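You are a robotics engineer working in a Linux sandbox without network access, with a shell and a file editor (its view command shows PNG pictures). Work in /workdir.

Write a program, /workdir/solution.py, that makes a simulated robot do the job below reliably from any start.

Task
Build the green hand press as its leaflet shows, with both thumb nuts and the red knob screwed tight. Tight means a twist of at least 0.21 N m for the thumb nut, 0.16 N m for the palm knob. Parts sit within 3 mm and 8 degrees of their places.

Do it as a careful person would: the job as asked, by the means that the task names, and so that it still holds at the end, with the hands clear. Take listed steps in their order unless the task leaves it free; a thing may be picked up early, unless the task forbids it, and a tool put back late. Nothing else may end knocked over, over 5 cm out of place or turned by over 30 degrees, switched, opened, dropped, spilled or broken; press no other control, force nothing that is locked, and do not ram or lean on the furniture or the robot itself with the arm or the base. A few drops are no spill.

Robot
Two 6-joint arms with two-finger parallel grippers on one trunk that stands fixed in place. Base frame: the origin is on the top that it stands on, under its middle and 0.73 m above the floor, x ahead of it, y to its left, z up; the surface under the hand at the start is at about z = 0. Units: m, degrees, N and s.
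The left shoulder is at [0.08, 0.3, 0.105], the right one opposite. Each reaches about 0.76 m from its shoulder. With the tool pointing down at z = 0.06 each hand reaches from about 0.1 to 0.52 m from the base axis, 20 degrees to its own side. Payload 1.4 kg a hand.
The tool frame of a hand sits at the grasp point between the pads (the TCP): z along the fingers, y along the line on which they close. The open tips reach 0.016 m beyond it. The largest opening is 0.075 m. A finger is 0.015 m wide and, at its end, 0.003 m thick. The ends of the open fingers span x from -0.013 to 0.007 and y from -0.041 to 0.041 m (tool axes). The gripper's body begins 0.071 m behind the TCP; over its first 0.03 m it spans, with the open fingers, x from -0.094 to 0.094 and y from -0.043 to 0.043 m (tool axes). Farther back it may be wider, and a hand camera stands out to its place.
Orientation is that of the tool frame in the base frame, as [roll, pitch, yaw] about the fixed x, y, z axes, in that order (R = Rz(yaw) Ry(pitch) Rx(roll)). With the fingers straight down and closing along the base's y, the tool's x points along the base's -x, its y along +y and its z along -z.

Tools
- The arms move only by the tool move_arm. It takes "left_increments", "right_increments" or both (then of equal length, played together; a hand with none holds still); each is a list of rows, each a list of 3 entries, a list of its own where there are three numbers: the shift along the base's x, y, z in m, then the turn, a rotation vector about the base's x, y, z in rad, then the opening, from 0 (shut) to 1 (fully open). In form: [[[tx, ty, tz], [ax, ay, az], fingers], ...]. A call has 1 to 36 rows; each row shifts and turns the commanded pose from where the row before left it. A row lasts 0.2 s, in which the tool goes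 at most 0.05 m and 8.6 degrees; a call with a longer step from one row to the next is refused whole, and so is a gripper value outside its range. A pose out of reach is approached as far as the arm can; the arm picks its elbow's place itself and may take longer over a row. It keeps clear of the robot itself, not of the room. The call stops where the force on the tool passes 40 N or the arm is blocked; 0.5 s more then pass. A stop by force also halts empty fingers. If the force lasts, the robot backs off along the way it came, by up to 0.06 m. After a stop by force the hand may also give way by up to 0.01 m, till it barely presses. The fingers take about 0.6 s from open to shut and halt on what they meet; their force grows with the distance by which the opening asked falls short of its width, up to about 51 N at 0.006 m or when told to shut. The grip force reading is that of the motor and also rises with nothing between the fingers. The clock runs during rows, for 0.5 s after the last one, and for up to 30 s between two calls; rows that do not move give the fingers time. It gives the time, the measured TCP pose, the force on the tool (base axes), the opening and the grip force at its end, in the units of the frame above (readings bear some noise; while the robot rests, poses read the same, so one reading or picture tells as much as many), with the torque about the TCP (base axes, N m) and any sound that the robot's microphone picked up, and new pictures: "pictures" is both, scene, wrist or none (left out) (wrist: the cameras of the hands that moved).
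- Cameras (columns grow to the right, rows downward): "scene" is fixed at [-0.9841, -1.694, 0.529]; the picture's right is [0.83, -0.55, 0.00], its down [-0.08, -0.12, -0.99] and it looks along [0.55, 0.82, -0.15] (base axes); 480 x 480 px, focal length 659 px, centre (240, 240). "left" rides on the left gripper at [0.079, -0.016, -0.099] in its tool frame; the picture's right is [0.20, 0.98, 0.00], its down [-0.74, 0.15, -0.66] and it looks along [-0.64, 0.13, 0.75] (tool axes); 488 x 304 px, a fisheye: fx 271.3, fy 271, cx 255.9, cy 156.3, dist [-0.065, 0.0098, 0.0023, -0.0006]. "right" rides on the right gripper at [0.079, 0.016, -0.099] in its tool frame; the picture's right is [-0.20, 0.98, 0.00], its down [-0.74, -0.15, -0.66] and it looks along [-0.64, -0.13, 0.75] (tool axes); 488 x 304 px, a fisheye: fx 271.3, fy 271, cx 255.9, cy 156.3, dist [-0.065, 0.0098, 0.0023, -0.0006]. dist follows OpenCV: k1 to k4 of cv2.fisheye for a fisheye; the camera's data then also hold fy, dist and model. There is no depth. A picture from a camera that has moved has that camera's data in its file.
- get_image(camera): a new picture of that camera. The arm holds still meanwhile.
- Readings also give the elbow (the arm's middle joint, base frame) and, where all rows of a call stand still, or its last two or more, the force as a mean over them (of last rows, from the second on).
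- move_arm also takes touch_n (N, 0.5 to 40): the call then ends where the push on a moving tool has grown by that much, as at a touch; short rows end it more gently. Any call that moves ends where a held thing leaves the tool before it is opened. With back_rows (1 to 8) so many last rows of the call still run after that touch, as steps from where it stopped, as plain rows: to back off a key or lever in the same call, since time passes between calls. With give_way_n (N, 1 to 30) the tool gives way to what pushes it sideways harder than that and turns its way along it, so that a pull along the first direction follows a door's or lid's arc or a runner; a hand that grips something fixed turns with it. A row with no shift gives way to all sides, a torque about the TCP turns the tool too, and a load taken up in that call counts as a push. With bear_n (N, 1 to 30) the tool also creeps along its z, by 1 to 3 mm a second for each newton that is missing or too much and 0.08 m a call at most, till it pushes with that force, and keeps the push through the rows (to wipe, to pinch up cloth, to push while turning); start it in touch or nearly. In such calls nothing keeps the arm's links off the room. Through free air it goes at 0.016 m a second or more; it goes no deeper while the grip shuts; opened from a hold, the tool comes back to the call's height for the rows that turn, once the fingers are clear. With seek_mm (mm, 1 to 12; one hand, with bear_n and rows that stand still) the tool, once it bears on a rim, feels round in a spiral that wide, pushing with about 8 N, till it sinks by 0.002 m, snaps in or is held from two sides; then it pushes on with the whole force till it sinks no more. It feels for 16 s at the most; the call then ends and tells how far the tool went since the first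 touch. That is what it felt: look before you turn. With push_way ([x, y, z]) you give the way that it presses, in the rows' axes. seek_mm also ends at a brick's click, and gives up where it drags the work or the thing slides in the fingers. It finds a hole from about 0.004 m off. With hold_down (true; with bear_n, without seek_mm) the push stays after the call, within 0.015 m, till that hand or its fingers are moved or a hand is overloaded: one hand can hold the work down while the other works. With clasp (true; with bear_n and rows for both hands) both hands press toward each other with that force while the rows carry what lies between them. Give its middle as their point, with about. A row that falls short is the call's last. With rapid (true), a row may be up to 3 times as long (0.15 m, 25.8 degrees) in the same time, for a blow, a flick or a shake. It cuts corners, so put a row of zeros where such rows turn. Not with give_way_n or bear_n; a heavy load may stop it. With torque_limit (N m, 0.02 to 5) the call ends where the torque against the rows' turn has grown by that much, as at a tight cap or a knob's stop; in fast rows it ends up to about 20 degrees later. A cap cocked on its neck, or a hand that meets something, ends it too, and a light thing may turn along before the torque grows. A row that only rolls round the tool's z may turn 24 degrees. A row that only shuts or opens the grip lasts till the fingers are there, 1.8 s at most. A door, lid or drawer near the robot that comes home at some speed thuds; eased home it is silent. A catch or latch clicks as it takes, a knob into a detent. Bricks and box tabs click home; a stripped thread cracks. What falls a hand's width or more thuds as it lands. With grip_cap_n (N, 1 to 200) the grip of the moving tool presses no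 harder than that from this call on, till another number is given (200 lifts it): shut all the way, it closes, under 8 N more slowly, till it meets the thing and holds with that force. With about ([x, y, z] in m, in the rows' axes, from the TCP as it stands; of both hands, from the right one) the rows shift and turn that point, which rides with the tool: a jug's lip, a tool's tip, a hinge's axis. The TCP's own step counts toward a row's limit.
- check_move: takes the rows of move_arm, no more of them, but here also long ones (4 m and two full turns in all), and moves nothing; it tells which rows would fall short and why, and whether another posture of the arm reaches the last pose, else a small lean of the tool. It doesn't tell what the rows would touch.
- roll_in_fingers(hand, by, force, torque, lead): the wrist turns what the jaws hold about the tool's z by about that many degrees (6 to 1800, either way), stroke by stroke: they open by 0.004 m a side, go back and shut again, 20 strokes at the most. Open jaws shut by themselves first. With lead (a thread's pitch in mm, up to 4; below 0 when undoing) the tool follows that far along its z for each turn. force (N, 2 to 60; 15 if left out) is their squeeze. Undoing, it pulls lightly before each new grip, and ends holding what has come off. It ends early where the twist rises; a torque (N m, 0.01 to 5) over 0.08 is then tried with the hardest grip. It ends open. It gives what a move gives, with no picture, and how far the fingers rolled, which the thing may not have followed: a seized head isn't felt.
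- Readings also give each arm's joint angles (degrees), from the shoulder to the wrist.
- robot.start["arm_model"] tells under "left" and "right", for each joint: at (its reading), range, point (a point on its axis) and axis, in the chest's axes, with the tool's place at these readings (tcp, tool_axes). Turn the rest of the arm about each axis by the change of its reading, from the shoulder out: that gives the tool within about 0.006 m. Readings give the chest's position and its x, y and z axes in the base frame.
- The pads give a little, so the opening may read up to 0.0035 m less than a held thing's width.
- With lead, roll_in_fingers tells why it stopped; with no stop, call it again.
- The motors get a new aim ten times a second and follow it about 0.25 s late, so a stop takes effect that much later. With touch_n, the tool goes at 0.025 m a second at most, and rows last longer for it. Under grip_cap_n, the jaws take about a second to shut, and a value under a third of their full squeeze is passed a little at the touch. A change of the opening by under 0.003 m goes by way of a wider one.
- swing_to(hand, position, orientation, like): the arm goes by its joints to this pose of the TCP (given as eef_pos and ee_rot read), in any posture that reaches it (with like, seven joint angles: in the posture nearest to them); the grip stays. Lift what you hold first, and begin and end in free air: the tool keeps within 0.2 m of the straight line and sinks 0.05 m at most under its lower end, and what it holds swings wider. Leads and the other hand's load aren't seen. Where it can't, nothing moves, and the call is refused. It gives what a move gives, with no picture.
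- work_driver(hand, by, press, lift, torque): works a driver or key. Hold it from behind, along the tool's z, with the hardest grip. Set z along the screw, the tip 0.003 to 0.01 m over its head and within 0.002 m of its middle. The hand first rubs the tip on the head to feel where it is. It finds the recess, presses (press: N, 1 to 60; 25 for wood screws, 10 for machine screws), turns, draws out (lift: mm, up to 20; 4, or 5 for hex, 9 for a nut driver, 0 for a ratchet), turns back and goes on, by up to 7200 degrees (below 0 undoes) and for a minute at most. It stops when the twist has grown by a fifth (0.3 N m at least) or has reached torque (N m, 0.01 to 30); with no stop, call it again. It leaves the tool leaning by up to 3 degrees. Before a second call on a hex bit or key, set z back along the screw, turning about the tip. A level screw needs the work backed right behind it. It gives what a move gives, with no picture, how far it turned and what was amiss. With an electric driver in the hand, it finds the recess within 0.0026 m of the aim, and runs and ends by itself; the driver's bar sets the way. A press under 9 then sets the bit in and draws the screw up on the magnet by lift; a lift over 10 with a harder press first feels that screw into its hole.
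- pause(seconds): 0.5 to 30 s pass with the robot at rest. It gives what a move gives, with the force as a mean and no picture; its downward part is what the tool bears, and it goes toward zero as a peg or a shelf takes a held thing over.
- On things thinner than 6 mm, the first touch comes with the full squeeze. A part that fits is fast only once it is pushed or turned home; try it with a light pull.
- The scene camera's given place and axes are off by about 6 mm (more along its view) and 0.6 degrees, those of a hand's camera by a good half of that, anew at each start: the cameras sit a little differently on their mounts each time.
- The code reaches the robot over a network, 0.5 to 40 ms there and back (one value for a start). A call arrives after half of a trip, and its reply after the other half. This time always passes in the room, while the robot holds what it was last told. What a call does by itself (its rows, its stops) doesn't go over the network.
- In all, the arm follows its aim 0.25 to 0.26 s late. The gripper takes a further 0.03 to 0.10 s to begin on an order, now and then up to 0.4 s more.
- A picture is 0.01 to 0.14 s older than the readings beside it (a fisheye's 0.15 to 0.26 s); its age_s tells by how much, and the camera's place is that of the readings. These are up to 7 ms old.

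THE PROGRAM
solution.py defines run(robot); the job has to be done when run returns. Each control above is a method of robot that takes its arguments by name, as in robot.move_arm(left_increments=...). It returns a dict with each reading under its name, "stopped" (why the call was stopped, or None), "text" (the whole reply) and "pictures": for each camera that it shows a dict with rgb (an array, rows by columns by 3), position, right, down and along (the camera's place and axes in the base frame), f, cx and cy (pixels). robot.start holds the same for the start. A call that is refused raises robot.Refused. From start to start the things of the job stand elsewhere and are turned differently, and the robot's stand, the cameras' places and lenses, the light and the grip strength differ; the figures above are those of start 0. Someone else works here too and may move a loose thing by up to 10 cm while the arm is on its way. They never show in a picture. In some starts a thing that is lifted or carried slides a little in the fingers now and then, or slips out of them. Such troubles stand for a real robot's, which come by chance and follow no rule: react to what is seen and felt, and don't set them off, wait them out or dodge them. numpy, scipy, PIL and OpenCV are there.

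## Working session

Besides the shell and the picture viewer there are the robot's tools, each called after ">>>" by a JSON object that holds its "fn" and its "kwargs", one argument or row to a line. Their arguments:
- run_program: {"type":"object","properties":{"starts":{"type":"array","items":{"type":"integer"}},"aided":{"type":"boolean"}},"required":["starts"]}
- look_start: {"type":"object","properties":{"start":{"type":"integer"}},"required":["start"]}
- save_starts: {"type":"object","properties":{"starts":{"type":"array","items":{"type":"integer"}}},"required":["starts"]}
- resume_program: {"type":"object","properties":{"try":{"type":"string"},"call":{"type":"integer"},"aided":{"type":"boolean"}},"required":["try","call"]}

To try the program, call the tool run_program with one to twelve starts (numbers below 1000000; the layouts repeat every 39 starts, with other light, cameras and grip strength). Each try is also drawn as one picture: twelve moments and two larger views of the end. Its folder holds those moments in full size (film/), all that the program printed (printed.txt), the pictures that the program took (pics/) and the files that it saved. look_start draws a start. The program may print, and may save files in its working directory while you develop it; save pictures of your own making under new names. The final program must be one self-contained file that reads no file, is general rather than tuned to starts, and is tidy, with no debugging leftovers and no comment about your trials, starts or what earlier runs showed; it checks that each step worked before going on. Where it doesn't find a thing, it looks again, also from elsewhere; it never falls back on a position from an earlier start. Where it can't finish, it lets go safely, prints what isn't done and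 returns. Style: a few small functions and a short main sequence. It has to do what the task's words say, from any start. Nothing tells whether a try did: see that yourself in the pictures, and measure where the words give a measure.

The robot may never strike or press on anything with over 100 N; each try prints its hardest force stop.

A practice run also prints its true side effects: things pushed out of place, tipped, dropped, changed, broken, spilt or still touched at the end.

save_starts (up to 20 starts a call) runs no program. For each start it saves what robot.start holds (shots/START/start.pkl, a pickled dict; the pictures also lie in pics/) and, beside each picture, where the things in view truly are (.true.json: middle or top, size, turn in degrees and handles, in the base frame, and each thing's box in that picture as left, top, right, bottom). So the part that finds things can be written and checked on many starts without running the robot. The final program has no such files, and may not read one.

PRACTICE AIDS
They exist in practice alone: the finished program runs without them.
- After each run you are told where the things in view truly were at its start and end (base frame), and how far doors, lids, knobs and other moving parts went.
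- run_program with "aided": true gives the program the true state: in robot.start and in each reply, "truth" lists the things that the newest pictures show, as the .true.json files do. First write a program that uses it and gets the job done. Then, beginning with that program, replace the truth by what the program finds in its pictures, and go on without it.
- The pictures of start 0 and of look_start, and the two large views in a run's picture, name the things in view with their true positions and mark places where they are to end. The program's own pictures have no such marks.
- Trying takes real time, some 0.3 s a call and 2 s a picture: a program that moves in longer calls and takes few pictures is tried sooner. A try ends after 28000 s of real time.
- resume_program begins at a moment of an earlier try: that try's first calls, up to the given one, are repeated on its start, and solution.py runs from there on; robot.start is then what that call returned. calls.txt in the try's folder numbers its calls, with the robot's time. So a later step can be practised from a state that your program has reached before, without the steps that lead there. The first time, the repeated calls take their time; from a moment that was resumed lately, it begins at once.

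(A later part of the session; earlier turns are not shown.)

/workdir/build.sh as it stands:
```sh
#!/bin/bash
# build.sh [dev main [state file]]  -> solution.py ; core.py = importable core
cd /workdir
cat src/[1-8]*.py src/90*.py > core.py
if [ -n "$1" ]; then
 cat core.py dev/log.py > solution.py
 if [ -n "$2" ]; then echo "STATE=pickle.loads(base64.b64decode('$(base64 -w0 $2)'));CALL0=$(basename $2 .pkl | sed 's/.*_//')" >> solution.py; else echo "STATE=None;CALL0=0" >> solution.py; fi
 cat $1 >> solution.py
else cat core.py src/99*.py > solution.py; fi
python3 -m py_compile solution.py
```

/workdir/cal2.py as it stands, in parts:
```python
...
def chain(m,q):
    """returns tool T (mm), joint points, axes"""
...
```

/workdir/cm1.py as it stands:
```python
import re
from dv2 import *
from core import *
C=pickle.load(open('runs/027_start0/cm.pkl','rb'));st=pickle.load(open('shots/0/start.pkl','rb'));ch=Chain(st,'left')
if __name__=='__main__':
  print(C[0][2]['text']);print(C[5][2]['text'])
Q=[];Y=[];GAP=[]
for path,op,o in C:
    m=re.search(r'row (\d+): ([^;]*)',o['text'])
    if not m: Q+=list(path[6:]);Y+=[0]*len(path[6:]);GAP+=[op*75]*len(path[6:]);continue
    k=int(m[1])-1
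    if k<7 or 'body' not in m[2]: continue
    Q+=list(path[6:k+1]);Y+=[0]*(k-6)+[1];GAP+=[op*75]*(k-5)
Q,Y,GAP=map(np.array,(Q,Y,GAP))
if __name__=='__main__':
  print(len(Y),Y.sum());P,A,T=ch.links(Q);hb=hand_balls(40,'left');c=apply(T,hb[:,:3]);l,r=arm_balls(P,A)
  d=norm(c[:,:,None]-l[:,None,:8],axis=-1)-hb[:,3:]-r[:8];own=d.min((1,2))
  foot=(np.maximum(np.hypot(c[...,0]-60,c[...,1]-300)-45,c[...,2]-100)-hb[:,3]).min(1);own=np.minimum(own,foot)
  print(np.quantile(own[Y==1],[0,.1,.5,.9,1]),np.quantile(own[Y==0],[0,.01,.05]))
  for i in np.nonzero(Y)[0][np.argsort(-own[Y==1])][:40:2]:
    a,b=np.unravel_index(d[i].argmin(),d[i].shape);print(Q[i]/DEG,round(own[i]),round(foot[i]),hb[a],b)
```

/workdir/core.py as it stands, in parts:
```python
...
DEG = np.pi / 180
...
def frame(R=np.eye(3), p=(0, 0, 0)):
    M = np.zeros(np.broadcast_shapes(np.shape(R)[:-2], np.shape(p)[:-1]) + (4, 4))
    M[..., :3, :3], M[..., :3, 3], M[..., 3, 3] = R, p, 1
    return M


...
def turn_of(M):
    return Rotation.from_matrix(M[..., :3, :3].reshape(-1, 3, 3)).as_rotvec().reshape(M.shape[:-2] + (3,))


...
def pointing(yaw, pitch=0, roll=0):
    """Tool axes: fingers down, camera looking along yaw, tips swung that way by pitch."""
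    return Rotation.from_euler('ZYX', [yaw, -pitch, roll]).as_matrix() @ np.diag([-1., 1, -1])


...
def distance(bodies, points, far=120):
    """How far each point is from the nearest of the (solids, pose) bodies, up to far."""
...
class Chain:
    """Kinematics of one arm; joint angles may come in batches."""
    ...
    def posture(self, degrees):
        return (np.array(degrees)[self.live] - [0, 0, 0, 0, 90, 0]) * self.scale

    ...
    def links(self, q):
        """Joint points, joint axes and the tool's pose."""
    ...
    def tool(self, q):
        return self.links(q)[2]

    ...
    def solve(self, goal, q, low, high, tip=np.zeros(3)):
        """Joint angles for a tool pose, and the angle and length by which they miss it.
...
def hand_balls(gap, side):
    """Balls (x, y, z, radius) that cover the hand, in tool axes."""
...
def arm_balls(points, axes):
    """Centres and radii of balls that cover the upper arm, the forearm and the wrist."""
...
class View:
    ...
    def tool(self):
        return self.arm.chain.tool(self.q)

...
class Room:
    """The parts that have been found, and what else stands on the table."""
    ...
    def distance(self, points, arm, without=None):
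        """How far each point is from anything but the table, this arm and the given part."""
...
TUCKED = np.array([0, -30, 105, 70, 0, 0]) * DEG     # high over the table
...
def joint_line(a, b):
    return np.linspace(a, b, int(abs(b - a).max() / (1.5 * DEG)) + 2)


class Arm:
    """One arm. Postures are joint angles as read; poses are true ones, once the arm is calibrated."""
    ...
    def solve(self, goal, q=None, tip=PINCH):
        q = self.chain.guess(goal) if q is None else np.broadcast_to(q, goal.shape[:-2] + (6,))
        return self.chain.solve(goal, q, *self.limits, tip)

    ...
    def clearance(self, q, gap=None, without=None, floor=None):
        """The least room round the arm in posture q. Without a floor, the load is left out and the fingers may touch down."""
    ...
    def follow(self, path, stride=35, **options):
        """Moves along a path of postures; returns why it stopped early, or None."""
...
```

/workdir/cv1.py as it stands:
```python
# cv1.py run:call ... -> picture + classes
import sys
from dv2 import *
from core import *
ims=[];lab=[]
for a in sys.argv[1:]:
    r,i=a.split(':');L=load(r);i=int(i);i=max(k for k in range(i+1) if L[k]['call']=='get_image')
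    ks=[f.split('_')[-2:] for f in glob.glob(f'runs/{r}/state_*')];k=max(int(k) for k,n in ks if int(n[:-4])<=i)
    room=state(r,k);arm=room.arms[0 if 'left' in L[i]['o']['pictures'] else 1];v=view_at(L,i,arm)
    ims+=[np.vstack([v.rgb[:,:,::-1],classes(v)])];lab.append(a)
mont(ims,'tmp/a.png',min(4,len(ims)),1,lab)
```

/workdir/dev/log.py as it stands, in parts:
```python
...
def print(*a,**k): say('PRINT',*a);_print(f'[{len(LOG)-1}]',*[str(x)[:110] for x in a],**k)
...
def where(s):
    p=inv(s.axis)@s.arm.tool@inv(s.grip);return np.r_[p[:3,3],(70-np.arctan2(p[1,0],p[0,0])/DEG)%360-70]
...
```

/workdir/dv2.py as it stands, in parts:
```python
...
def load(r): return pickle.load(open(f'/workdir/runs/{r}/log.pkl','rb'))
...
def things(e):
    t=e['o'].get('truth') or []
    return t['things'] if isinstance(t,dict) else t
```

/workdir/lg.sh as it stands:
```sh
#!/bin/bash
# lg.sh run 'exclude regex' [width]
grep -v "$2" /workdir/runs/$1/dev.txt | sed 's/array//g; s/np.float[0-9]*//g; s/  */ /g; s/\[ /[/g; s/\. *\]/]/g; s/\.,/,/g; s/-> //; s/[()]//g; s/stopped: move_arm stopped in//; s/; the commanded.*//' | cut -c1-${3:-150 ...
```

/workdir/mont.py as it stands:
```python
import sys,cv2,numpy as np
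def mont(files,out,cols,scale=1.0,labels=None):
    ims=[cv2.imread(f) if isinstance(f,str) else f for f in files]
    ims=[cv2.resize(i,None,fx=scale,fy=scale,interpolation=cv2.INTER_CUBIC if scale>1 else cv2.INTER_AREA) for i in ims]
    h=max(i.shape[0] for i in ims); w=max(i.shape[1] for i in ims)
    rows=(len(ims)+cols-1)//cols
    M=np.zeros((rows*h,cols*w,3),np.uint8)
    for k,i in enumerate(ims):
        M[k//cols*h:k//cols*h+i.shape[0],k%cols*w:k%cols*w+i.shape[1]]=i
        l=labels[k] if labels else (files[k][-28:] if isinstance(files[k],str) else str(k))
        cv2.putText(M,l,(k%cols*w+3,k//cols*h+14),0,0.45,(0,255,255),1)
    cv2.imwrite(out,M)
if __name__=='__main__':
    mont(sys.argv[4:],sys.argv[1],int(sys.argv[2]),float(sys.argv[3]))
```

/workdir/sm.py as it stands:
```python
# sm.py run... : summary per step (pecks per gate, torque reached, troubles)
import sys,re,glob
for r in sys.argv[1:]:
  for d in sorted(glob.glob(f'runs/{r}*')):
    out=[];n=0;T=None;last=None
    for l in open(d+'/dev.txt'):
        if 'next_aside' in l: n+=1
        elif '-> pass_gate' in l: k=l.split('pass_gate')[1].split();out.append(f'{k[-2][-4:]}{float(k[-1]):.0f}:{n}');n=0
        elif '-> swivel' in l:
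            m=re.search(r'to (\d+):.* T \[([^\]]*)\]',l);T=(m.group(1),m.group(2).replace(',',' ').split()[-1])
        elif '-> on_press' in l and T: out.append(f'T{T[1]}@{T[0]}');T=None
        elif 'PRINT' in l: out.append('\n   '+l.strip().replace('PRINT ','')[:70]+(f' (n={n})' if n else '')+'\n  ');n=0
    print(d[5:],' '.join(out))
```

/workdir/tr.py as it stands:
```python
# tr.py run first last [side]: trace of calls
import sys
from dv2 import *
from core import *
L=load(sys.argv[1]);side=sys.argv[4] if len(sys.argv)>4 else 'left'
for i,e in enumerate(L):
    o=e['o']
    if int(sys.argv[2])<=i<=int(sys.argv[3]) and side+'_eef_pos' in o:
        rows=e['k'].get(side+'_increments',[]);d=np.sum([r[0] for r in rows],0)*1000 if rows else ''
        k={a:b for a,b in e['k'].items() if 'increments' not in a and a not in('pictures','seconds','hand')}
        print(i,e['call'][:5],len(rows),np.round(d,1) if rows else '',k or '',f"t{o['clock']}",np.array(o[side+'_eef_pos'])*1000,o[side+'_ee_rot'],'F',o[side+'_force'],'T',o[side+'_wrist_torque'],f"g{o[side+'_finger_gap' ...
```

>>> {"fn": "run_program", "kwargs": {
  "starts": [41,53,72,71],
  "aided": true
}}

```text
start 41: the program ran to its end; ended at 1074 s after 441 calls; force stops 0; side effects: none; picture: runs/032_start41/film.png
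truly, at the start (base frame, m): brass die middle [0.107, 0.18, 0.008], turned -91.0 degrees; press ram middle [0.39, 0.389, 0.045], turned -154.0 degrees; press bridge middle [0.407, -0.003, 0.006], turned 41.0 degrees; return spring middle [0.383, 0.279, 0.025], turned 34.0 degrees; stop collar middle [0.169, 0.115, 0.006], turned -32.0 degrees; return spring middle [0.434, 0.167, 0.025], turned -61.0 degrees; stop collar middle [0.219, 0.392, 0.006], turned 9.0 degrees; thumb nut middle [0.283, 0.278, 0.007], turned -158.0 degrees; thumb nut middle [0.359, -0.124, 0.007], turned -118.0 degrees; palm knob middle [0.414, 0.111, 0.015], turned 129.0 degrees; separator drum middle [0.455, -0.304, 0.031], turned -86.0 degrees; orange rotor middle [0.273, -0.312, 0.013], turned -70.0 degrees; rotor nut middle [0.243, -0.407, 0.007], turned 90.0 degrees; hand press leaflet middle [0.624, 0.147, 0.133], turned -91.0 degrees; catch cup middle [0.468, -0.532, 0.028], turned 90.0 degrees; spring separator leaflet middle [0.632, -0.472, 0.133], turned -90.0 degrees
truly, at the end (base frame, m): brass die middle [0.066, 0.12, 0.008], turned -92.0 degrees; press bridge middle [0.407, -0.003, 0.006], turned 41.0 degrees; stop collar middle [0.169, 0.115, 0.006], turned -32.0 degrees; return spring middle [0.434, 0.167, 0.025], turned -61.0 degrees; thumb nut middle [0.283, 0.278, 0.007], turned -158.0 degrees; thumb nut middle [0.359, -0.124, 0.007], turned -118.0 degrees; palm knob middle [0.414, 0.111, 0.015], turned 129.0 degrees; orange rotor middle [0.273, -0.312, 0.013], turned -70.0 degrees; rotor nut middle [0.243, -0.407, 0.007], turned 90.0 degrees; separator drum middle [0.455, -0.304, 0.031], turned -86.0 degrees; gate rest middle [0.238, -0.502, 0.007], turned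 0.0 degrees; catch cup middle [0.468, -0.532, 0.028], turned 90.0 degrees; feed hopper middle [0.398, -0.637, 0.023], turned 90.0 degrees; spring separator leaflet middle [0.632, -0.472, 0.133], turned -90.0 degrees
[89] no die was found
[151] no die was found
[213] the die is not where it was seen
[253] the hand did not get down to the die
[291] the hand did not get down to the die
[345] the hand did not get down to the die
[406] no die was found
[441] the hand did not get down to the die
Traceback (most recent call last):
  File "solution.py", line 1524, in run
    do_step(left,LEAFLET[i]);checkpoint(room,i+1)
    ~~~~~~~^^^^^^^^^^^^^^^^^
  File "solution.py", line 1416, in do_step
    raise Trouble(f'the {step.kind.name} could not be fitted')
<run_path>.Trouble: the die could not be fitted
[441] built 0 cpu 260.665178561

start 53: the program ran to its end; ended at 1379 s after 780 calls; force stops 0; side effects: none; picture: runs/032_start53/film.png
truly, at the start (base frame, m): brass die middle [0.402, -0.096, 0.008], turned 79.0 degrees; press ram middle [0.471, 0.378, 0.045], turned -81.0 degrees; press bridge middle [0.415, 0.203, 0.006], turned -89.0 degrees; return spring middle [0.295, 0.254, 0.025], turned -4.0 degrees; stop collar middle [0.393, 0.368, 0.006], turned 143.0 degrees; return spring middle [0.393, 0.077, 0.025], turned -110.0 degrees; stop collar middle [0.159, 0.148, 0.006], turned 65.0 degrees; thumb nut middle [0.479, 0.03, 0.007], turned -154.0 degrees; thumb nut middle [0.335, -0.045, 0.007], turned -14.0 degrees; palm knob middle [0.19, 0.368, 0.015], turned 111.0 degrees; separator drum middle [0.455, -0.254, 0.031], turned -86.0 degrees; orange rotor middle [0.273, -0.262, 0.013], turned -70.0 degrees; rotor nut middle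 [0.243, -0.357, 0.007], turned 90.0 degrees; catch cup middle [0.468, -0.482, 0.028], turned 90.0 degrees; hand press leaflet middle [0.632, 0.188, 0.133], turned -90.0 degrees; gate rest middle [0.238, -0.452, 0.007], turned 0.0 degrees
truly, at the end (base frame, m): brass die middle [0.348, 0.188, 0.026], turned 90.0 degrees; press ram middle [0.348, 0.188, 0.103], turned -90.0 degrees; press bridge middle [0.347, 0.188, 0.102], turned -90.0 degrees; return spring middle [0.348, 0.243, 0.043], turned 12.0 degrees; stop collar middle [0.348, 0.133, 0.088], turned 101.0 degrees; return spring middle [0.348, 0.133, 0.043], turned -111.0 degrees; thumb nut middle [0.348, 0.243, 0.114], turned -49.0 degrees; thumb nut middle [0.348, 0.133, 0.114], turned -19.0 degrees; palm knob middle [0.348, 0.188, 0.15], turned 142.0 degrees; orange rotor middle [0.273, -0.262, 0.013], turned -70.0 degrees; rotor nut middle [0.243, -0.357, 0.007], turned 90.0 degrees; gate rest middle [0.238, -0.452, 0.007], turned 0.0 degrees; separator drum middle [0.455, -0.254, 0.031], turned -86.0 degrees; catch cup middle [0.468, -0.482, 0.028], turned 90.0 degrees; feed hopper middle [0.398, -0.587, 0.023], turned 90.0 degrees; spring separator leaflet middle [0.632, -0.422, 0.133], turned -90.0 degrees
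[780] built 10 cpu 156.262956467

start 72: the program ran to its end; ended at 1278 s after 738 calls; force stops 0; side effects: none; picture: runs/032_start72/film.png
truly, at the start (base frame, m): brass die middle [0.268, 0.296, 0.008], turned 179.0 degrees; press ram middle [0.385, 0.282, 0.045], turned -93.0 degrees; press bridge middle [0.413, -0.078, 0.006], turned -116.0 degrees; return spring middle [0.197, 0.128, 0.025], turned 67.0 degrees; stop collar middle [0.223, 0.003, 0.006], turned 62.0 degrees; return spring middle [0.345, 0.433, 0.025], turned 50.0 degrees; stop collar middle [0.436, 0.221, 0.006], turned -60.0 degrees; thumb nut middle [0.267, -0.055, 0.007], turned 170.0 degrees; thumb nut middle [0.375, 0.159, 0.007], turned 155.0 degrees; palm knob middle [0.135, 0.026, 0.015], turned 4.0 degrees; separator drum middle [0.405, -0.304, 0.031], turned -86.0 degrees; orange rotor middle [0.223, -0.312, 0.013], turned -70.0 degrees; hand press leaflet middle [0.582, 0.138, 0.133], turned -90.0 degrees; spring separator leaflet middle [0.582, -0.472, 0.133], turned -90.0 degrees; catch cup middle [0.418, -0.532, 0.028], turned 90.0 degrees; rotor nut middle [0.193, -0.407, 0.007], turned 90.0 degrees
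truly, at the end (base frame, m): brass die middle [0.298, 0.138, 0.026], turned 90.0 degrees; press ram middle [0.298, 0.138, 0.103], turned -90.0 degrees; press bridge middle [0.298, 0.137, 0.102], turned -90.0 degrees; return spring middle [0.297, 0.083, 0.043], turned 168.0 degrees; stop collar middle [0.298, 0.193, 0.088], turned 90.0 degrees; return spring middle [0.297, 0.193, 0.043], turned -20.0 degrees; stop collar middle [0.298, 0.083, 0.088], turned -21.0 degrees; thumb nut middle [0.298, 0.083, 0.114], turned 157.0 degrees; thumb nut middle [0.298, 0.193, 0.114], turned -169.0 degrees; palm knob middle [0.298, 0.138, 0.15], turned 45.0 degrees; orange rotor middle [0.223, -0.312, 0.013], turned -70.0 degrees; separator drum middle [0.405, -0.304, 0.031], turned -86.0 degrees; rotor nut middle [0.193, -0.407, 0.007], turned 90.0 degrees; gate rest middle [0.188, -0.502, 0.007], turned 0.0 degrees; catch cup middle [0.418, -0.532, 0.028], turned 90.0 degrees; hand press leaflet middle [0.582, 0.138, 0.133], turned -90.0 degrees
[738] built 10 cpu 154.750627512

start 71: the program ran to its end; ended at 1555 s after 858 calls; force stops 0; side effects: none; picture: runs/032_start71/film.png
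truly, at the start (base frame, m): brass die middle [0.168, 0.556, 0.008], turned -13.0 degrees; press ram middle [0.42, 0.527, 0.045], turned 1.0 degrees; press bridge middle [0.385, 0.109, 0.006], turned 96.0 degrees; return spring middle [0.237, 0.467, 0.025], turned 139.0 degrees; stop collar middle [0.19, 0.128, 0.006], turned 153.0 degrees; return spring middle [0.469, 0.2, 0.025], turned -136.0 degrees; stop collar middle [0.239, 0.338, 0.006], turned -19.0 degrees; thumb nut middle [0.21, 0.274, 0.007], turned 75.0 degrees; thumb nut middle [0.377, 0.386, 0.007], turned 89.0 degrees; palm knob middle [0.436, 0.348, 0.015], turned -38.0 degrees; catch cup middle [0.468, -0.382, 0.028], turned 90.0 degrees; separator drum middle [0.455, -0.154, 0.031], turned -86.0 degrees; rotor nut middle [0.243, -0.257, 0.007], turned 90.0 degrees; gate rest middle [0.238, -0.352, 0.007], turned 0.0 degrees; feed hopper middle [0.398, -0.487, 0.023], turned 90.0 degrees; orange rotor middle [0.273, -0.162, 0.013], turned -70.0 degrees
truly, at the end (base frame, m): brass die middle [0.348, 0.288, 0.026], turned -90.0 degrees; press ram middle [0.348, 0.288, 0.103], turned 90.0 degrees; press bridge middle [0.347, 0.289, 0.102], turned 90.0 degrees; thumb nut middle [0.348, 0.343, 0.114], turned 41.0 degrees; thumb nut middle [0.348, 0.233, 0.114], turned -45.0 degrees; palm knob middle [0.348, 0.288, 0.15], turned 1.0 degrees; rotor nut middle [0.243, -0.257, 0.007], turned 90.0 degrees; gate rest middle [0.238, -0.352, 0.007], turned 0.0 degrees; orange rotor middle [0.273, -0.162, 0.013], turned -70.0 degrees; catch cup middle [0.468, -0.382, 0.028], turned 90.0 degrees; feed hopper middle [0.398, -0.487, 0.023], turned 90.0 degrees; separator drum middle [0.455, -0.154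, 0.031], turned -86.0 degrees; hand press leaflet middle [0.632, 0.254, 0.133], turned -90.0 degrees; spring separator leaflet middle [0.632, -0.322, 0.133], turned -90.0 degrees
[245] the ram is not where it was seen
[820] the knob is not seen at its home
[858] built 10 cpu 182.899071402
```

```bash
cd /workdir; export OMP_NUM_THREADS=1; python3 sm.py 032 | cut -c1-250; ./lg.sh 032_start41 'swivel\|take_hold\|next_aside\|fit base\|fit thumb\|on_press' 230 | awk -F'[][]' '$2>=40' | sed 's/ram\[.*die/.. die/; s/knob\[.*//' | head -120
```

```text
032_start41 
   [89] no die was found
   
   [151] no die was found
   
   [213] the die is not where it was seen
   
   [253] the hand did not get down to the die
   
   [291] the hand did not get down to the die
   
   [345] the hand did not get down to the die
   
   [406] no die was found
   
   [441] the hand did not get down to the die
   
   [441] built 0 cpu 260.665178561
  
032_start53 die29:1 ring121:1 ring96:1 ring121:1 ring96:1 ram111:1 ram86:1 llar121:1 llar96:1 llar121:1 llar96:1 idge147:1 idge136:2 idge121:1 nut121:2 T0.55@22 nut121:2 T0.56@18 knob147:3 T0.64@20 
   [780] built 10 cpu 156.262956467
  
032_start71 die29:3 ring121:1 ring96:2 ring121:1 ring96:1 
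   [245] the ram is not where it was seen
   ram111:1 ram86:1 llar121:1 llar96:2 llar121:1 llar96:1 idge147:1 idge136:1 idge121:1 nut121:2 T0.57@30 nut121:2 T0.57@16 knob147:2 T0.69@18 
   [820] the knob is not seen at its home
   T0.55@10 
   [858] built 10 cpu 182.899071402
  
032_start72 die29:1 ring121:1 ring96:1 ring121:1 ring96:1 ram111:1 ram86:1 llar121:1 llar96:2 llar121:1 llar96:1 idge147:1 idge136:1 idge121:1 nut121:2 T0.54@18 nut121:2 T0.5@12 knob147:2 T0.49@14 
   [738] built 10 cpu 154.750627512
  
[88] find_parts wall 447.5 ram[390. 390] bridge[407.5 -2.5] 
[89] PRINT no die was found
[89] take_stock die 216.1
[89] retire 216.1
[94] fit die q0.06 n109 moved [-0.05 0.44 0.84 -0.04 -0. 0]
[97] fit die q0.06 n95 moved [-0.22 -0.08 0.05 0.01 -0.02 -0.03]
[150] find_parts wall 452.5 ram[392.5 392.5] bridge[407.5 -5] 
[151] PRINT no die was found
[151] take_stock die 374.6
[151] retire 374.6
[156] fit die q0.05 n107 moved [0.05 -0.16 0.55 0.02 0. 0]
[161] fit die q0.06 n92 moved [-0.11 0.01 -0.25 -0. 0.01 0.04]
[200] find_parts wall 452.5 .. die[112.5 177.5] 
[201] choose_grip die [112.5 177.5] merit -2.2 pitch -15 at [-17.62 0. 20.42] q [-84.84 -0.96 124.15 69.28 5.42 -16.91] direct False
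[201] inspect die 495.3
[204] fit die q0.75 n69 moved [-2.23 0.47 -0.93 0.02 -0.01 -1.78]
[204] fit die q0.48 n80 moved [6.11 1.88 0.02 0. 0.01 1.8 ]
[204] locate [108.96 184.7 -0.93 0.02 -0.01 88.22] true [107, 180, 8], -91.0, 0
[204] choose_grip die [108.96 184.7 ] merit -5.6 pitch -15 at [-17.62 0. 20.42] q [-81.88 -1.73 125.16 69.37 4.04 -11.82] direct False
[204] pass_over die 502.5
[205] choose_grip die [108.96 184.7 ] merit -4.1 pitch 45 at [-23.78 0. 18.28] q [83.05 15.9 110.54 8.67 3.67 3.65] direct False
[210] fit die q0.89 n87 moved [-1.03 -0.12 2.86 0.01 0.02 -1.53]
[210] fit die q0.89 n87 moved [-4.12 0.34 3.8 0.02 0.03 0.25]
[210] locate [108.5 180.6 2.88 0.04 0.01 88.47] true [107, 180, 8], -91.0, 0
[213] fit die q0.07 n106 moved [-1.03 3.56 0.22 -0.01 -0. -1.34]
[213] PRINT the die is not where it was seen
[213] take_stock die 523.8
[213] retire 523.8
[220] fit die q0.05 n82 moved [0.08 0.15 -1.1 -0.01 -0.01 -0.01]
[224] fit die q0.06 n88 moved [-0.19 -0.45 1.03 0.04 -0.02 -0.01]
[241] find_parts wall 452.5 .. die[67.5 120] 
[242] choose_grip die [67.5 120] merit 5.0 pitch 0 at [9. -1.74 21.85] q [-84.6 -7.24 125.42 61.38 -8.46 -12.8 ] direct False
[245] fit die q0.77 n114 moved [3.34 1.26 7.45 0.03 0.08 2.53]
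[245] fit die q0.80 n114 moved [0.29 1.52 7.52 0.03 0.08 2.5 ]
[245] locate [66.01 120.42 7.52 0.03 0.08 87.5 ] true [66, 120, 8], -92.0, 0
[248] fit die q0.89 n121 moved [5.81 -0.52 7.53 0.04 0.16 2.57]
[248] fit die q0.90 n122 moved [0.45 -0.47 0.49 0.04 0.06 0.12]
[248] locate [66.5 120.85 8.01 0.07 0.14 87.62] true [66, 120, 8], -92.0, 0
[248] pick die 604.0
[250] settle 2 left [0.02 0.43 1.49] [0.29 -0.13 -0.15] F [-0.3 0.1 0.7]
[251] let_go 610.0
[253] PRINT the hand did not get down to the die
[253] take_stock die 612.7
[253] retire 612.7
[259] fit die q0.08 n103 moved [-0.13 -0.03 0.06 -0. -0.02 -0.01]
[264] fit die q0.06 n85 moved [0.05 0.2 0.39 -0.02 0.01 -0.04]
[280] find_parts wall 452.5 .. die[67.5 120] 
[281] choose_grip die [67.5 120] merit 6.9 pitch -10 at [15.25 -1.74 21.87] q [-85.93 0.94 120.6 67.89 -6.74 -13.02] direct False
[284] fit die q0.73 n114 moved [3.72 1.48 6.73 0.03 0.14 2.02]
[284] fit die q0.75 n114 moved [0.68 1.78 6.99 0.03 0.12 2.02]
[284] locate [65.79 120.84 6.99 0.03 0.12 87.02] true [66, 120, 8], -92.0, 0
[287] fit die q0.81 n144 moved [5.55 -0.29 7.92 0.06 0.05 2.18]
[287] fit die q0.82 n144 moved [0.11 -0.24 1.44 0.05 -0.04 0.19]
[287] locate [66.03 120.94 8.43 0.08 0.08 87.21] true [66, 120, 8], -92.0, 0
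[287] pick die 686.4
[288] settle 1 left [1.28 -0.44 13.49] [-0.04 0.22 -1.47] F [-0.2 0.3 0]
[289] let_go 688.5
[291] PRINT the hand did not get down to the die
[291] take_stock die 691.2
[291] retire 691.2
[297] fit die q0.05 n84 moved [-0.1 -0. -0.15 0. -0.02 -0]
[300] fit die q0.07 n75 moved [0.03 0.13 -0.63 -0.01 0.01 -0.02]
[331] find_parts wall 452.5 .. die[67.5 120] 
[332] choose_grip die [67.5 120] merit 5.0 pitch 0 at [9. -1.74 21.85] q [-84.6 -7.24 125.42 61.38 -8.46 -12.8 ] direct False
[336] fit die q0.75 n117 moved [4.02 1.7 7.06 0.07 0.11 2.25]
[336] fit die q0.77 n117 moved [0.98 2.01 7.19 0.07 0.09 2.27]
[336] locate [65.58 121.16 7.19 0.07 0.09 87.27] true [66, 120, 8], -92.0, 0
[339] fit die q0.92 n124 moved [5.09 -1.27 8.2 0.08 0.15 -2.48]
[339] fit die q0.91 n124 moved [-0.28 -0.74 1.29 0.07 0.03 0.27]
[339] locate [66.31 120.84 8.48 0.14 0.12 87.53] true [66, 120, 8], -92.0, 0
[339] pick die 816.2
[342] settle 3 left [1.01 -0.71 0.24] [0.17 -0.08 0.04] F [0. 0.7 1.5]
[343] let_go 825.4
[345] PRINT the hand did not get down to the die
[345] take_stock die 828.1
[345] retire 828.1
[352] fit die q0.04 n116 moved [-0.14 -0.01 0.07 0. -0.02 -0.01]
[356] fit die q0.06 n86 moved [-0.07 -0.05 -0.06 0. 0. 0.02]
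[405] find_parts wall 452.5 ram[392.5 392.5] bridge[407.5 -2.5] 
[406] PRINT no die was found
[406] take_stock die 985.4
[406] retire 985.4
[411] fit die q0.03 n110 moved [0.02 0.04 0.1 -0.01 0. -0.02]
[415] fit die q0.09 n102 moved [0.25 -0.09 2.04 0.01 0.03 -0.01]
[429] find_parts wall 452.5 .. die[67.5 120] 
[430] choose_grip die [67.5 120] merit 6.9 pitch -10 at [15.25 -1.74 21.87] q [-85.93 0.94 120.6 67.89 -6.74 -13.02] direct False
[434] fit die q0.67 n115 moved [3.98 -1.44 6.93 0.02 0.14 2.13]
[434] fit die q0.68 n115 moved [0.71 1.36 7.04 0.02 0.13 2.1 ]
[434] locate [66.21 120.82 7.04 0.02 0.13 87.1 ] true [66, 120, 8], -92.0, 0
[437] fit die q0.82 n145 moved [5.64 -0.04 8.48 0.09 0.1 2.46]
[437] fit die q0.84 n145 moved [0.15 0.01 1.77 0.09 0. 0.34]
[437] locate [66.2 120.97 8.81 0.11 0.13 87.44] true [66, 120, 8], -92.0, 0
[437] pick die 1069.1
[438] settle 1 left [-0.75 -1.15 12.82] [-0.17 0.3 -1.88] F [0.1 0.9 0.8]
[439] let_go 1071.3
[441] PRINT the hand did not get down to the die
[441] PRINT built 0 cpu 260.665178561
```

```bash
cd /workdir; export OMP_NUM_THREADS=1; python3 - <<'E'
from dv2 import *
L=load('032_start41')
for i,e in enumerate(L):
    k=[k for k in e['o'] if 'out of reach' in k]
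    if k or e['o'].get('stopped'): print(i,e['o'].get('left_eef_pos'),e['o'].get('left_joint angles'),[e['o'][x] for x in k],e['o'].get('stopped'))
for i in (204,210,213,245,248): print(i,[(x['centre'],x['yaw']) for x in things(L[i]) if 'die' in x['name']])
E
python3 tr.py 032_start41 248 253 | cut -c1-200;  python3 cv1.py 032_start41:204 032_start41:210 032_start41:213 032_start41:248
```

```text
251 [0.0614, 0.1113, 0.0419] [84.5, -6.3, 0.0, 129.8, 55.8, 81.6, -10.3] ["row 3 (row 3: the arm would meet the robot's body; short by 0.005 m and 0.0 degrees)"] None
288 [0.0625, 0.1176, 0.0598] [85.7, 0.8, 0.0, 121.2, 67.2, 82.9, -12.6] ["row 1 (row 1: the arm would meet the robot's body; short by 0.004 m and 1.0 degrees)"] None
289 [0.0625, 0.1173, 0.0595] [85.7, 0.8, 0.0, 121.3, 67.1, 82.9, -12.6] ["row 1 (row 1: the arm would meet the robot's body; short by 0.006 m and 0.0 degrees)"] None
343 [0.0626, 0.1105, 0.0418] [84.1, -6.0, 0.0, 129.6, 55.9, 81.5, -10.6] ["row 2 (row 2: the arm would meet the robot's body; short by 0.003 m and 0.0 degrees)"] None
438 [0.0605, 0.1169, 0.0595] [86.2, 0.8, 0.0, 121.3, 67.1, 82.7, -12.4] ["row 1 (row 1: the arm would meet the robot's body; short by 0.004 m and 1.0 degrees)"] None
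439 [0.0605, 0.1166, 0.0593] [86.2, 0.8, 0.0, 121.3, 66.9, 82.7, -12.4] ["row 1 (row 1: the arm would meet the robot's body; short by 0.005 m and 0.0 degrees)"] None
204 [([0.107, 0.18, 0.008], -91.0)]
210 [([0.107, 0.18, 0.008], -91.0)]
213 [([0.066, 0.12, 0.008], -92.0)]
245 [([0.066, 0.12, 0.008], -92.0)]
248 [([0.066, 0.12, 0.008], -92.0)]
249 move_ 3 [ -1.3   1.2 -11. ]  t605.7 [ 62.  111.4  53.6] [-171.8, 2.4, 84.8] F [0.2, -0.3, 0.7] T [0.03, -0.02, 0.01] g47.7/0.1 
250 move_ 13 [-0.   0.1 -5. ]  t608.8 [ 61.6 111.2  49.3] [-171.8, 2.2, 85.2] F [-0.3, 0.1, 0.7] T [0.0, -0.01, 0.0] g47.7/0.1 
251 move_ 5 [ -0.    0.3 -19.4]  t610.0 [ 61.4 111.3  41.9] [-171.8, 2.2, 85.3] F [0.0, -0.2, 0.5] T [0.03, -0.01, 0.02] g47.7/0.0 
252 move_ 2 [0. 0. 0.]  t610.9 [ 61.4 111.3  41.8] [-171.8, 2.2, 85.3] F [0.4, -0.7, 0.4] T [0.01, -0.04, 0.0] g47.7/0.1 
253 move_ 6 [ 0.1 -0.6 43.3]  t612.7 [ 62.6 109.   82.1] [-171.9, 2.5, 85.1] F [0.5, -0.3, -0.7] T [-0.03, 0.01, -0.01] g47.7/0.0 
```

View /workdir/tmp/a.png

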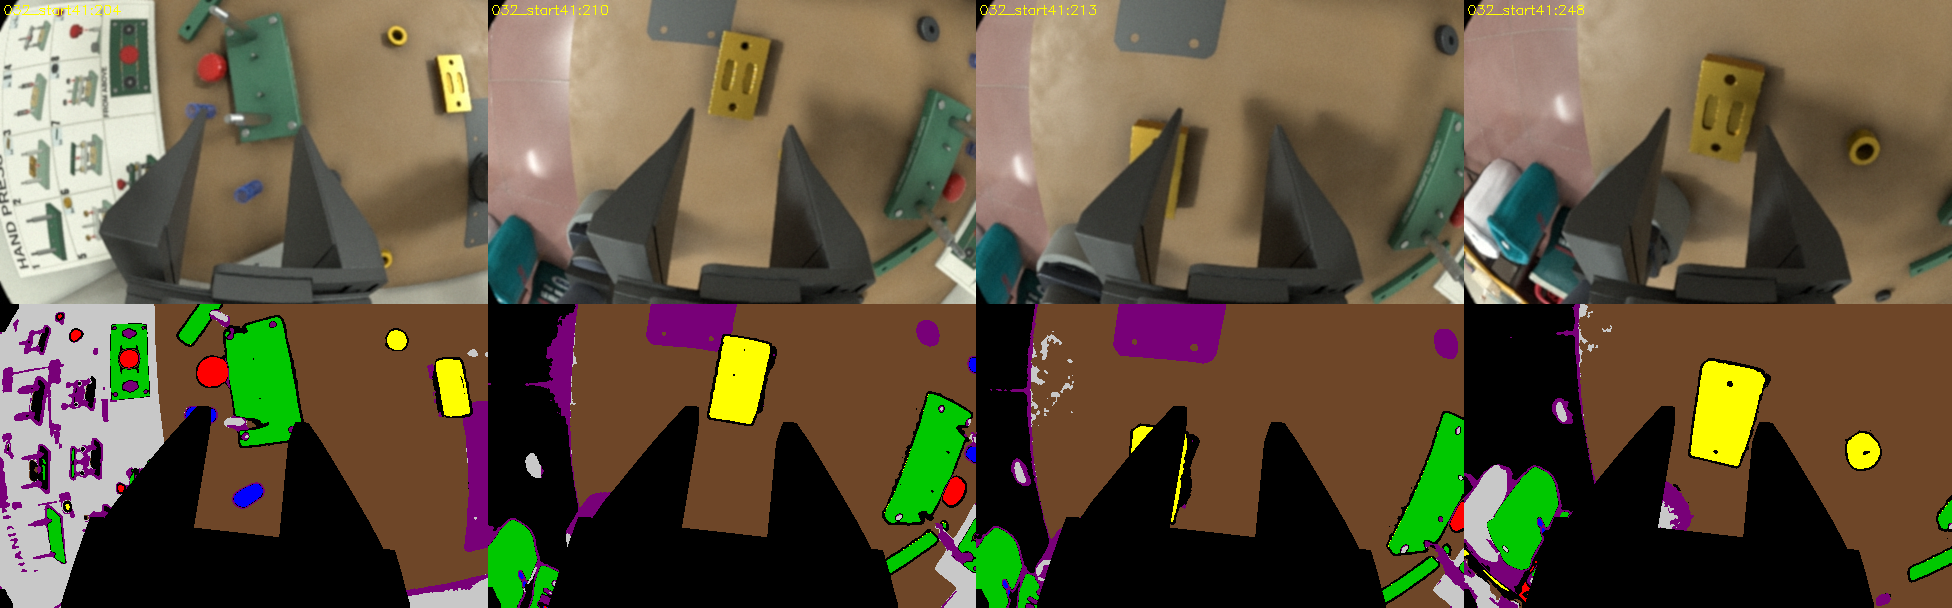

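```bash
cd /workdir; cat dev/cm.py; cat cm2.py; ls runs/027*; python3 - <<'E'
import pickle
st=pickle.load(open('/workdir/shots/2/start.pkl','rb'))
print({k:v for k,v in st.items() if k not in('pictures','text','arm_model')}.keys()); print(st['arm_model'].keys(), st['arm_model']['left'].keys())
E
python3 mont.py tmp/a.png 2 1 runs/032_start41/film/$(ls runs/032_start41/film | sed -n 7p) start0/pics/000_scene.png; ls runs/032_start41/film
```

```text
def run(robot):
    room=Room();arm=Arm(robot,'left',room);out=[];rng=np.random.default_rng(1)
    for n in range(260):
        while 1:
            a=rng.uniform(-80,100)*DEG;z=rng.uniform(15,200);R=pointing(rng.uniform(-180,180)*DEG,rng.uniform(-30,45)*DEG)
            rs=np.r_[260,np.arange(230,40,-8.)]
            G=np.array([frame(R,(60+r*np.cos(a),300+r*np.sin(a),z)) for r in rs])
            q,lean,miss=arm.solve(G);ok=np.cumprod((lean<.01)&(miss<.5))>0
            if ok.sum()>8: break
        q=q[ok];path=np.r_[joint_line(arm.q,q[0])[np.linspace(0,len(joint_line(arm.q,q[0]))-1,8).astype(int)[1:-1]],q]
        P=arm.chain.tool(path);rows=[];aim=arm.aim;op=rng.choice([.45,.65])
        for p in P: rows.append([((p-aim)[:3,3]/1000).tolist(),turn_of(p@inv(aim)).tolist(),float(op)]);aim=p
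        try: o=robot.check_move(left_increments=rows)
        except robot.Refused as e: print(e);continue
        out.append((path,op,{k:v for k,v in o.items() if k!='pictures'}))
        if n<3: print(o['text'][:600])
    pickle.dump(out,open('cm.pkl','wb'))
from cm1 import *
from scipy.optimize import differential_evolution as de
P,A,T=ch.links(Q);hb=np.array([hand_balls(g,'left') for g in GAP]);c=hb[...,:3]@np.swapaxes(T[:,:3,:3],1,2)+T[:,None,:3,3];R=hb[...,3]
keep=(Y==1)|(np.roll(Y,-1)==1)|(np.roll(Y,-2)==1)|(np.roll(Y,-4)==1)|(np.r_[norm(np.diff(T[:,:3,3],axis=0),axis=1)>35,1]>0)
P,A,T,c,R,Y,Q=[a[keep] for a in(P,A,T,c,R,Y,Q)]
def seg(a,b):
    d=(b-a)[:,None];t=np.clip(((c-a[:,None])*d).sum(-1)/(d*d).sum(-1),0,1);return norm(c-a[:,None]-t[...,None]*d,axis=-1)-R
up=seg(P[:,1],P[:,2]);cam=slice(-6,None);hand=slice(0,-6)
def model(x):
    b=abs(c-[60,300,0])-x[:3];box=norm(b.clip(0),axis=-1)+b.max(-1).clip(max=0)-R
    return np.array([up[:,hand].min(1)-x[3],up[:,cam].min(1)-x[4],box[:,hand].min(1)-x[5],box[:,cam].min(1)-x[6]])
def cost(x):
    m=model(x).min(0);return np.sqrt(np.where(Y==1,m,-m).clip(0)).sum()
s=de(cost,[(0,100),(0,140),(0,140),(20,90),(20,90),(-10,40),(-10,40)],maxiter=25,popsize=8,seed=0,polish=False);print(s.x,s.fun)
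m=model(s.x);k=m.argmin(0);m=m.min(0)
print(np.quantile(m[Y==1],[0,.1,.5,.9,.97,1]),np.quantile(m[Y==0],[0,.01,.05,.2]),np.bincount(k[Y==1]))
for i in np.nonzero(Y)[0][np.argsort(-m[Y==1])][:8]: print(Q[i]/DEG,T[i,:3,3],round(m[i]),k[i])
calls.txt
cm.pkl
dev.txt
film
film.png
pics
printed.txt
solution.py
dict_keys(['stopped', 'clock', 'left_eef_pos', 'left_ee_rot', 'left_force', 'left_wrist_torque', 'left_finger_gap', 'left_finger_force', 'left_joint angles', 'left_elbow', 'right_eef_pos', 'right_ee_rot', 'right_force', 'right_wrist_torque', 'right_finger_gap', 'right_finger_force', 'right_joint angles', 'right_elbow', 'chest position', 'chest axes'])
dict_keys(['left', 'right']) dict_keys(['at', 'range', 'point', 'axis', 'slides', 'tcp', 'tool_axes'])
00_0s.png
01_29s.png
02_79s.png
03_115s.png
04_167s.png
05_245s.png
06_316s.png
07_447s.png
08_563s.png
09_703s.png
10_992s.png
11_1074s.png
```

View /workdir/tmp/a.png

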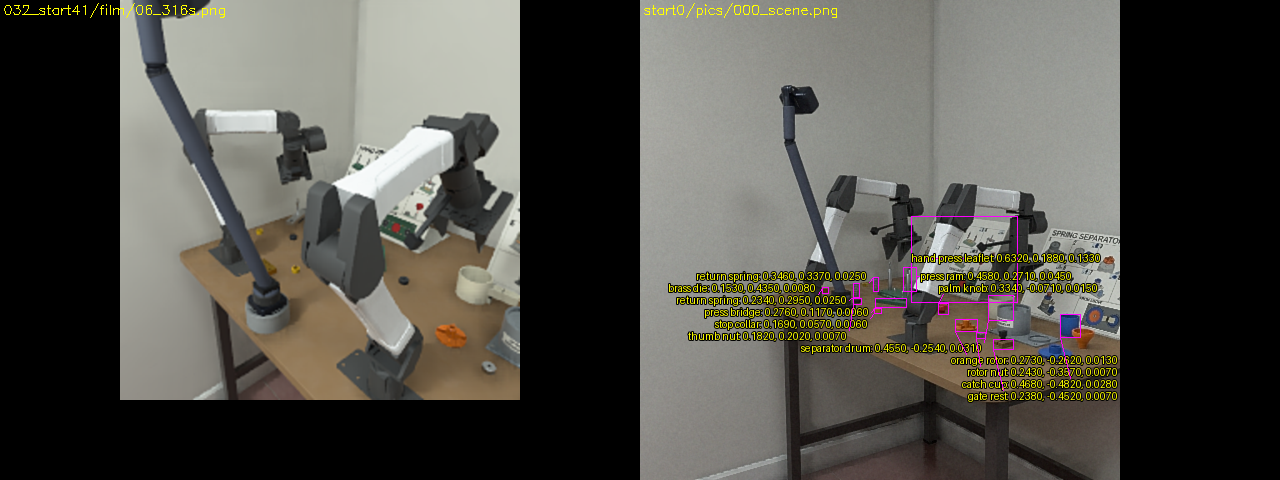

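```bash
cd /workdir; cat cm1.py; cat > dev/cm3.py <<'E'
def run(robot):
    room=Room();arm=Arm(robot,'left',room);right=Arm(robot,'right',room);right.follow(joint_line(right.q,TUCKED));out=[];rng=np.random.default_rng(1)
    for n in range(330):
        while 1:
            a=rng.uniform(5,100)*DEG;z=rng.choice([rng.uniform(15,60),rng.uniform(15,170)]);R=pointing(rng.uniform(-180,180)*DEG,rng.uniform(-30,45)*DEG)
            rs=np.r_[200,np.arange(190,20,-7.)]
            G=np.array([frame(R,(r*np.cos(a),r*np.sin(a),z)) for r in rs])
            q,lean,miss=arm.solve(G);ok=(lean<.01)&(miss<.5)&(arm.clearance(q,48)>-45)
            first=np.argmax(ok&(arm.clearance(q,48)>8));ok=(np.arange(len(ok))>=first)&(np.cumprod(ok|(np.arange(len(ok))<first))>0)
            if ok.sum()>8 and arm.clearance(q[first],48)>8: break
        q=q[ok];J=joint_line(arm.q,q[0]);path=np.r_[J[np.linspace(0,len(J)-1,8).astype(int)[1:-1]],q]
        P=arm.chain.tool(path);rows=[];aim=arm.aim;op=rng.choice([.45,.65])
        for p in P: rows.append([((p-aim)[:3,3]/1000).tolist(),turn_of(p@inv(aim)).tolist(),float(op)]);aim=p
        try: o=robot.check_move(left_increments=rows)
        except robot.Refused as e: print(e);continue
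        out.append((path,op,{k:v for k,v in o.items() if k!='pictures'}))
    pickle.dump(out,open('cm.pkl','wb'))
E
./build.sh dev/cm3.py
```

```text
import re
from dv2 import *
from core import *
C=pickle.load(open('runs/027_start0/cm.pkl','rb'));st=pickle.load(open('shots/0/start.pkl','rb'));ch=Chain(st,'left')
if __name__=='__main__':
  print(C[0][2]['text']);print(C[5][2]['text'])
Q=[];Y=[];GAP=[]
for path,op,o in C:
    m=re.search(r'row (\d+): ([^;]*)',o['text'])
    if not m: Q+=list(path[6:]);Y+=[0]*len(path[6:]);GAP+=[op*75]*len(path[6:]);continue
    k=int(m[1])-1
    if k<7 or 'body' not in m[2]: continue
    Q+=list(path[6:k+1]);Y+=[0]*(k-6)+[1];GAP+=[op*75]*(k-5)
Q,Y,GAP=map(np.array,(Q,Y,GAP))
if __name__=='__main__':
  print(len(Y),Y.sum());P,A,T=ch.links(Q);hb=hand_balls(40,'left');c=apply(T,hb[:,:3]);l,r=arm_balls(P,A)
  d=norm(c[:,:,None]-l[:,None,:8],axis=-1)-hb[:,3:]-r[:8];own=d.min((1,2))
  foot=(np.maximum(np.hypot(c[...,0]-60,c[...,1]-300)-45,c[...,2]-100)-hb[:,3]).min(1);own=np.minimum(own,foot)
  print(np.quantile(own[Y==1],[0,.1,.5,.9,1]),np.quantile(own[Y==0],[0,.01,.05]))
  for i in np.nonzero(Y)[0][np.argsort(-own[Y==1])][:40:2]:
    a,b=np.unravel_index(d[i].argmin(),d[i].shape);print(Q[i]/DEG,round(own[i]),round(foot[i]),hb[a],b)
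```

>>> {"fn": "run_program", "kwargs": {
  "starts": [41],
  "aided": true
}}

```text
start 41: the program ran to its end; ended at 35 s after 331 calls; force stops 0; side effects: none; picture: runs/033_start41/film.png
truly, at the start (base frame, m): brass die middle [0.107, 0.18, 0.008], turned -91.0 degrees; press ram middle [0.39, 0.389, 0.045], turned -154.0 degrees; press bridge middle [0.407, -0.003, 0.006], turned 41.0 degrees; return spring middle [0.383, 0.279, 0.025], turned 34.0 degrees; stop collar middle [0.169, 0.115, 0.006], turned -32.0 degrees; return spring middle [0.434, 0.167, 0.025], turned -61.0 degrees; stop collar middle [0.219, 0.392, 0.006], turned 9.0 degrees; thumb nut middle [0.283, 0.278, 0.007], turned -158.0 degrees; thumb nut middle [0.359, -0.124, 0.007], turned -118.0 degrees; palm knob middle [0.414, 0.111, 0.015], turned 129.0 degrees; separator drum middle [0.455, -0.304, 0.031], turned -86.0 degrees; orange rotor middle [0.273, -0.312, 0.013], turned -70.0 degrees; rotor nut middle [0.243, -0.407, 0.007], turned 90.0 degrees; hand press leaflet middle [0.624, 0.147, 0.133], turned -91.0 degrees; catch cup middle [0.468, -0.532, 0.028], turned 90.0 degrees; spring separator leaflet middle [0.632, -0.472, 0.133], turned -90.0 degrees
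truly, at the end (base frame, m): brass die middle [0.107, 0.18, 0.008], turned -91.0 degrees; press ram middle [0.39, 0.389, 0.045], turned -154.0 degrees; press bridge middle [0.407, -0.003, 0.006], turned 41.0 degrees; return spring middle [0.383, 0.279, 0.025], turned 34.0 degrees; stop collar middle [0.169, 0.115, 0.006], turned -32.0 degrees; return spring middle [0.434, 0.167, 0.025], turned -61.0 degrees; stop collar middle [0.219, 0.392, 0.006], turned 9.0 degrees; thumb nut middle [0.283, 0.278, 0.007], turned -158.0 degrees; thumb nut middle [0.359, -0.124, 0.007], turned -118.0 degrees; palm knob middle [0.414, 0.111, 0.015], turned 129.0 degrees; orange rotor middle [0.273, -0.312, 0.013], turned -70.0 degrees; rotor nut middle [0.243, -0.407, 0.007], turned 90.0 degrees; hand press leaflet middle [0.624, 0.147, 0.133], turned -91.0 degrees; separator drum middle [0.455, -0.304, 0.031], turned -86.0 degrees; gate rest middle [0.238, -0.502, 0.007], turned 0.0 degrees; catch cup middle [0.468, -0.532, 0.028], turned 90.0 degrees
```

```bash
cd /workdir; export OMP_NUM_THREADS=1; cat > cm3.py <<'E'
import re
from dv2 import *
from core import *
from scipy.optimize import differential_evolution as de
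C=pickle.load(open('runs/033_start41/cm.pkl','rb'));st=pickle.load(open('shots/2/start.pkl','rb'));ch=Chain(st,'left')
Q=[];Y=[];GAP=[]
for path,op,o in C:
    m=re.search(r'row (\d+): ([^;]*)',o['text'])
    if not m: Q+=list(path[-1:]);Y+=[0];GAP+=[op*75];continue
    k=int(m[1])-1
    if k<7 or 'body' not in m[2]: continue
    Q+=list(path[k-1:k+1]);Y+=[0,1];GAP+=[op*75]*2
Q,Y,GAP=map(np.array,(Q,Y,GAP));print(len(Y),Y.sum())
L=load('032_start41')
for i in(251,288,343,438): Q=np.r_[Q,[ch.posture(L[i]['o']['left_joint angles'])]];Y=np.r_[Y,1];GAP=np.r_[GAP,48]
P,A,T=ch.links(Q);hb=np.array([hand_balls(g,'left') for g in GAP]);c=hb[...,:3]@np.swapaxes(T[:,:3,:3],1,2)+T[:,None,:3,3];R=hb[...,3]
l,r=arm_balls(P,A)
d=(P[:,2]-P[:,1])[:,None];o=c-P[:,1,None];t=((o*d).sum(-1)/(d*d).sum(-1)).clip(0);own=(norm(o-t[...,None]*d,axis=-1)-R-np.where(hb[...,0]>10,52,66)).min(1)
foot=(distance([(Room.STAND[1:],np.eye(4))],c)-R).min(1);pole=(distance([(Room.STAND[:1],np.eye(4))],c)-R).min(1)
m=np.min([own,foot,pole],0);print('now: refused',np.quantile(m[Y==1],[0,.1,.5,.9,.97,1]),'ok',np.quantile(m[Y==0],[0,.01,.05,.2]));print(own[-4:],foot[-4:],pole[-4:])
cam=hb[0,:,0]>10
def model(x):
    b=abs(c-[x[0],0,0])-[x[1],x[2],x[3]];box=norm(b.clip(0),axis=-1)+b.max(-1).clip(max=0)-R
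    rod=np.hypot(c[...,0]-x[4]+x[5]*c[...,2],c[...,1])-R-x[6]
    return np.array([(box+x[7]*cam).min(1),(rod+x[7]*cam).min(1)])
k=(np.minimum(own,foot)>0)|(Y==0)
def cost(x):
    m=model(x).min(0);return np.sqrt(np.where(Y==1,m,-m).clip(0))[k].sum()
s=de(cost,[(-30,30),(20,100),(20,100),(20,200),(-30,30),(0,.6),(10,90),(0,20)],maxiter=60,popsize=10,seed=0,polish=False);print(s.x,s.fun)
m=model(s.x);w=m.argmin(0);m=m.min(0);print(np.quantile(m[(Y==1)&k],[0,.1,.5,.9,.97,1]),np.quantile(m[Y==0],[0,.01,.05,.2]),np.bincount(w[(Y==1)&k]),m[-4:])
for i in np.nonzero((Y==1)&k)[0][np.argsort(-m[(Y==1)&k])][:6]: print(Q[i]/DEG,T[i,:3,3],round(m[i]),w[i])
E
python3 cm3.py
```

```text
527 236
now: refused [-44.58 -35.36  -9.35  12.63  17.19  25.46] ok [-44.88 -44.4  -41.93 -32.7 ]
[14.2  22.82 14.82 22.62] [47.15 43.35 47.8  43.13] [ -7.86 -11.31  -7.22 -12.91]
[17.71 35.99 34.   75.39 18.85  0.32 39.5  16.92] 357.46312928397896
[-24.2  -11.72  -1.64   6.67  13.08  21.78] [-18.53 -14.2  -10.05  -2.87] [152  86] [ 3.22  0.67  3.93 -1.07]
[-81.75  -7.48 139.29  50.91 -16.26  80.36] [ 0.1  98.97 27.28] 22 0
[ -89.68   -9.02  142.03   42.86   12.37 -108.63] [137.62  71.48  16.63] 16 0
[-82.34  -4.3  133.96  44.81  41.49  81.69] [169.23  69.82  31.2 ] 15 0
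[-71.8   -6.64 139.97  51.38 -25.39  79.11] [12.57 91.12 38.46] 15 0
[ -85.25   -5.83  127.83   67.16  -32.4  -106.76] [23.86 88.85 52.78] 14 1
[-71.36   0.59 127.57  60.58 -17.82  63.31] [40.1  82.82 50.08] 14 0
```

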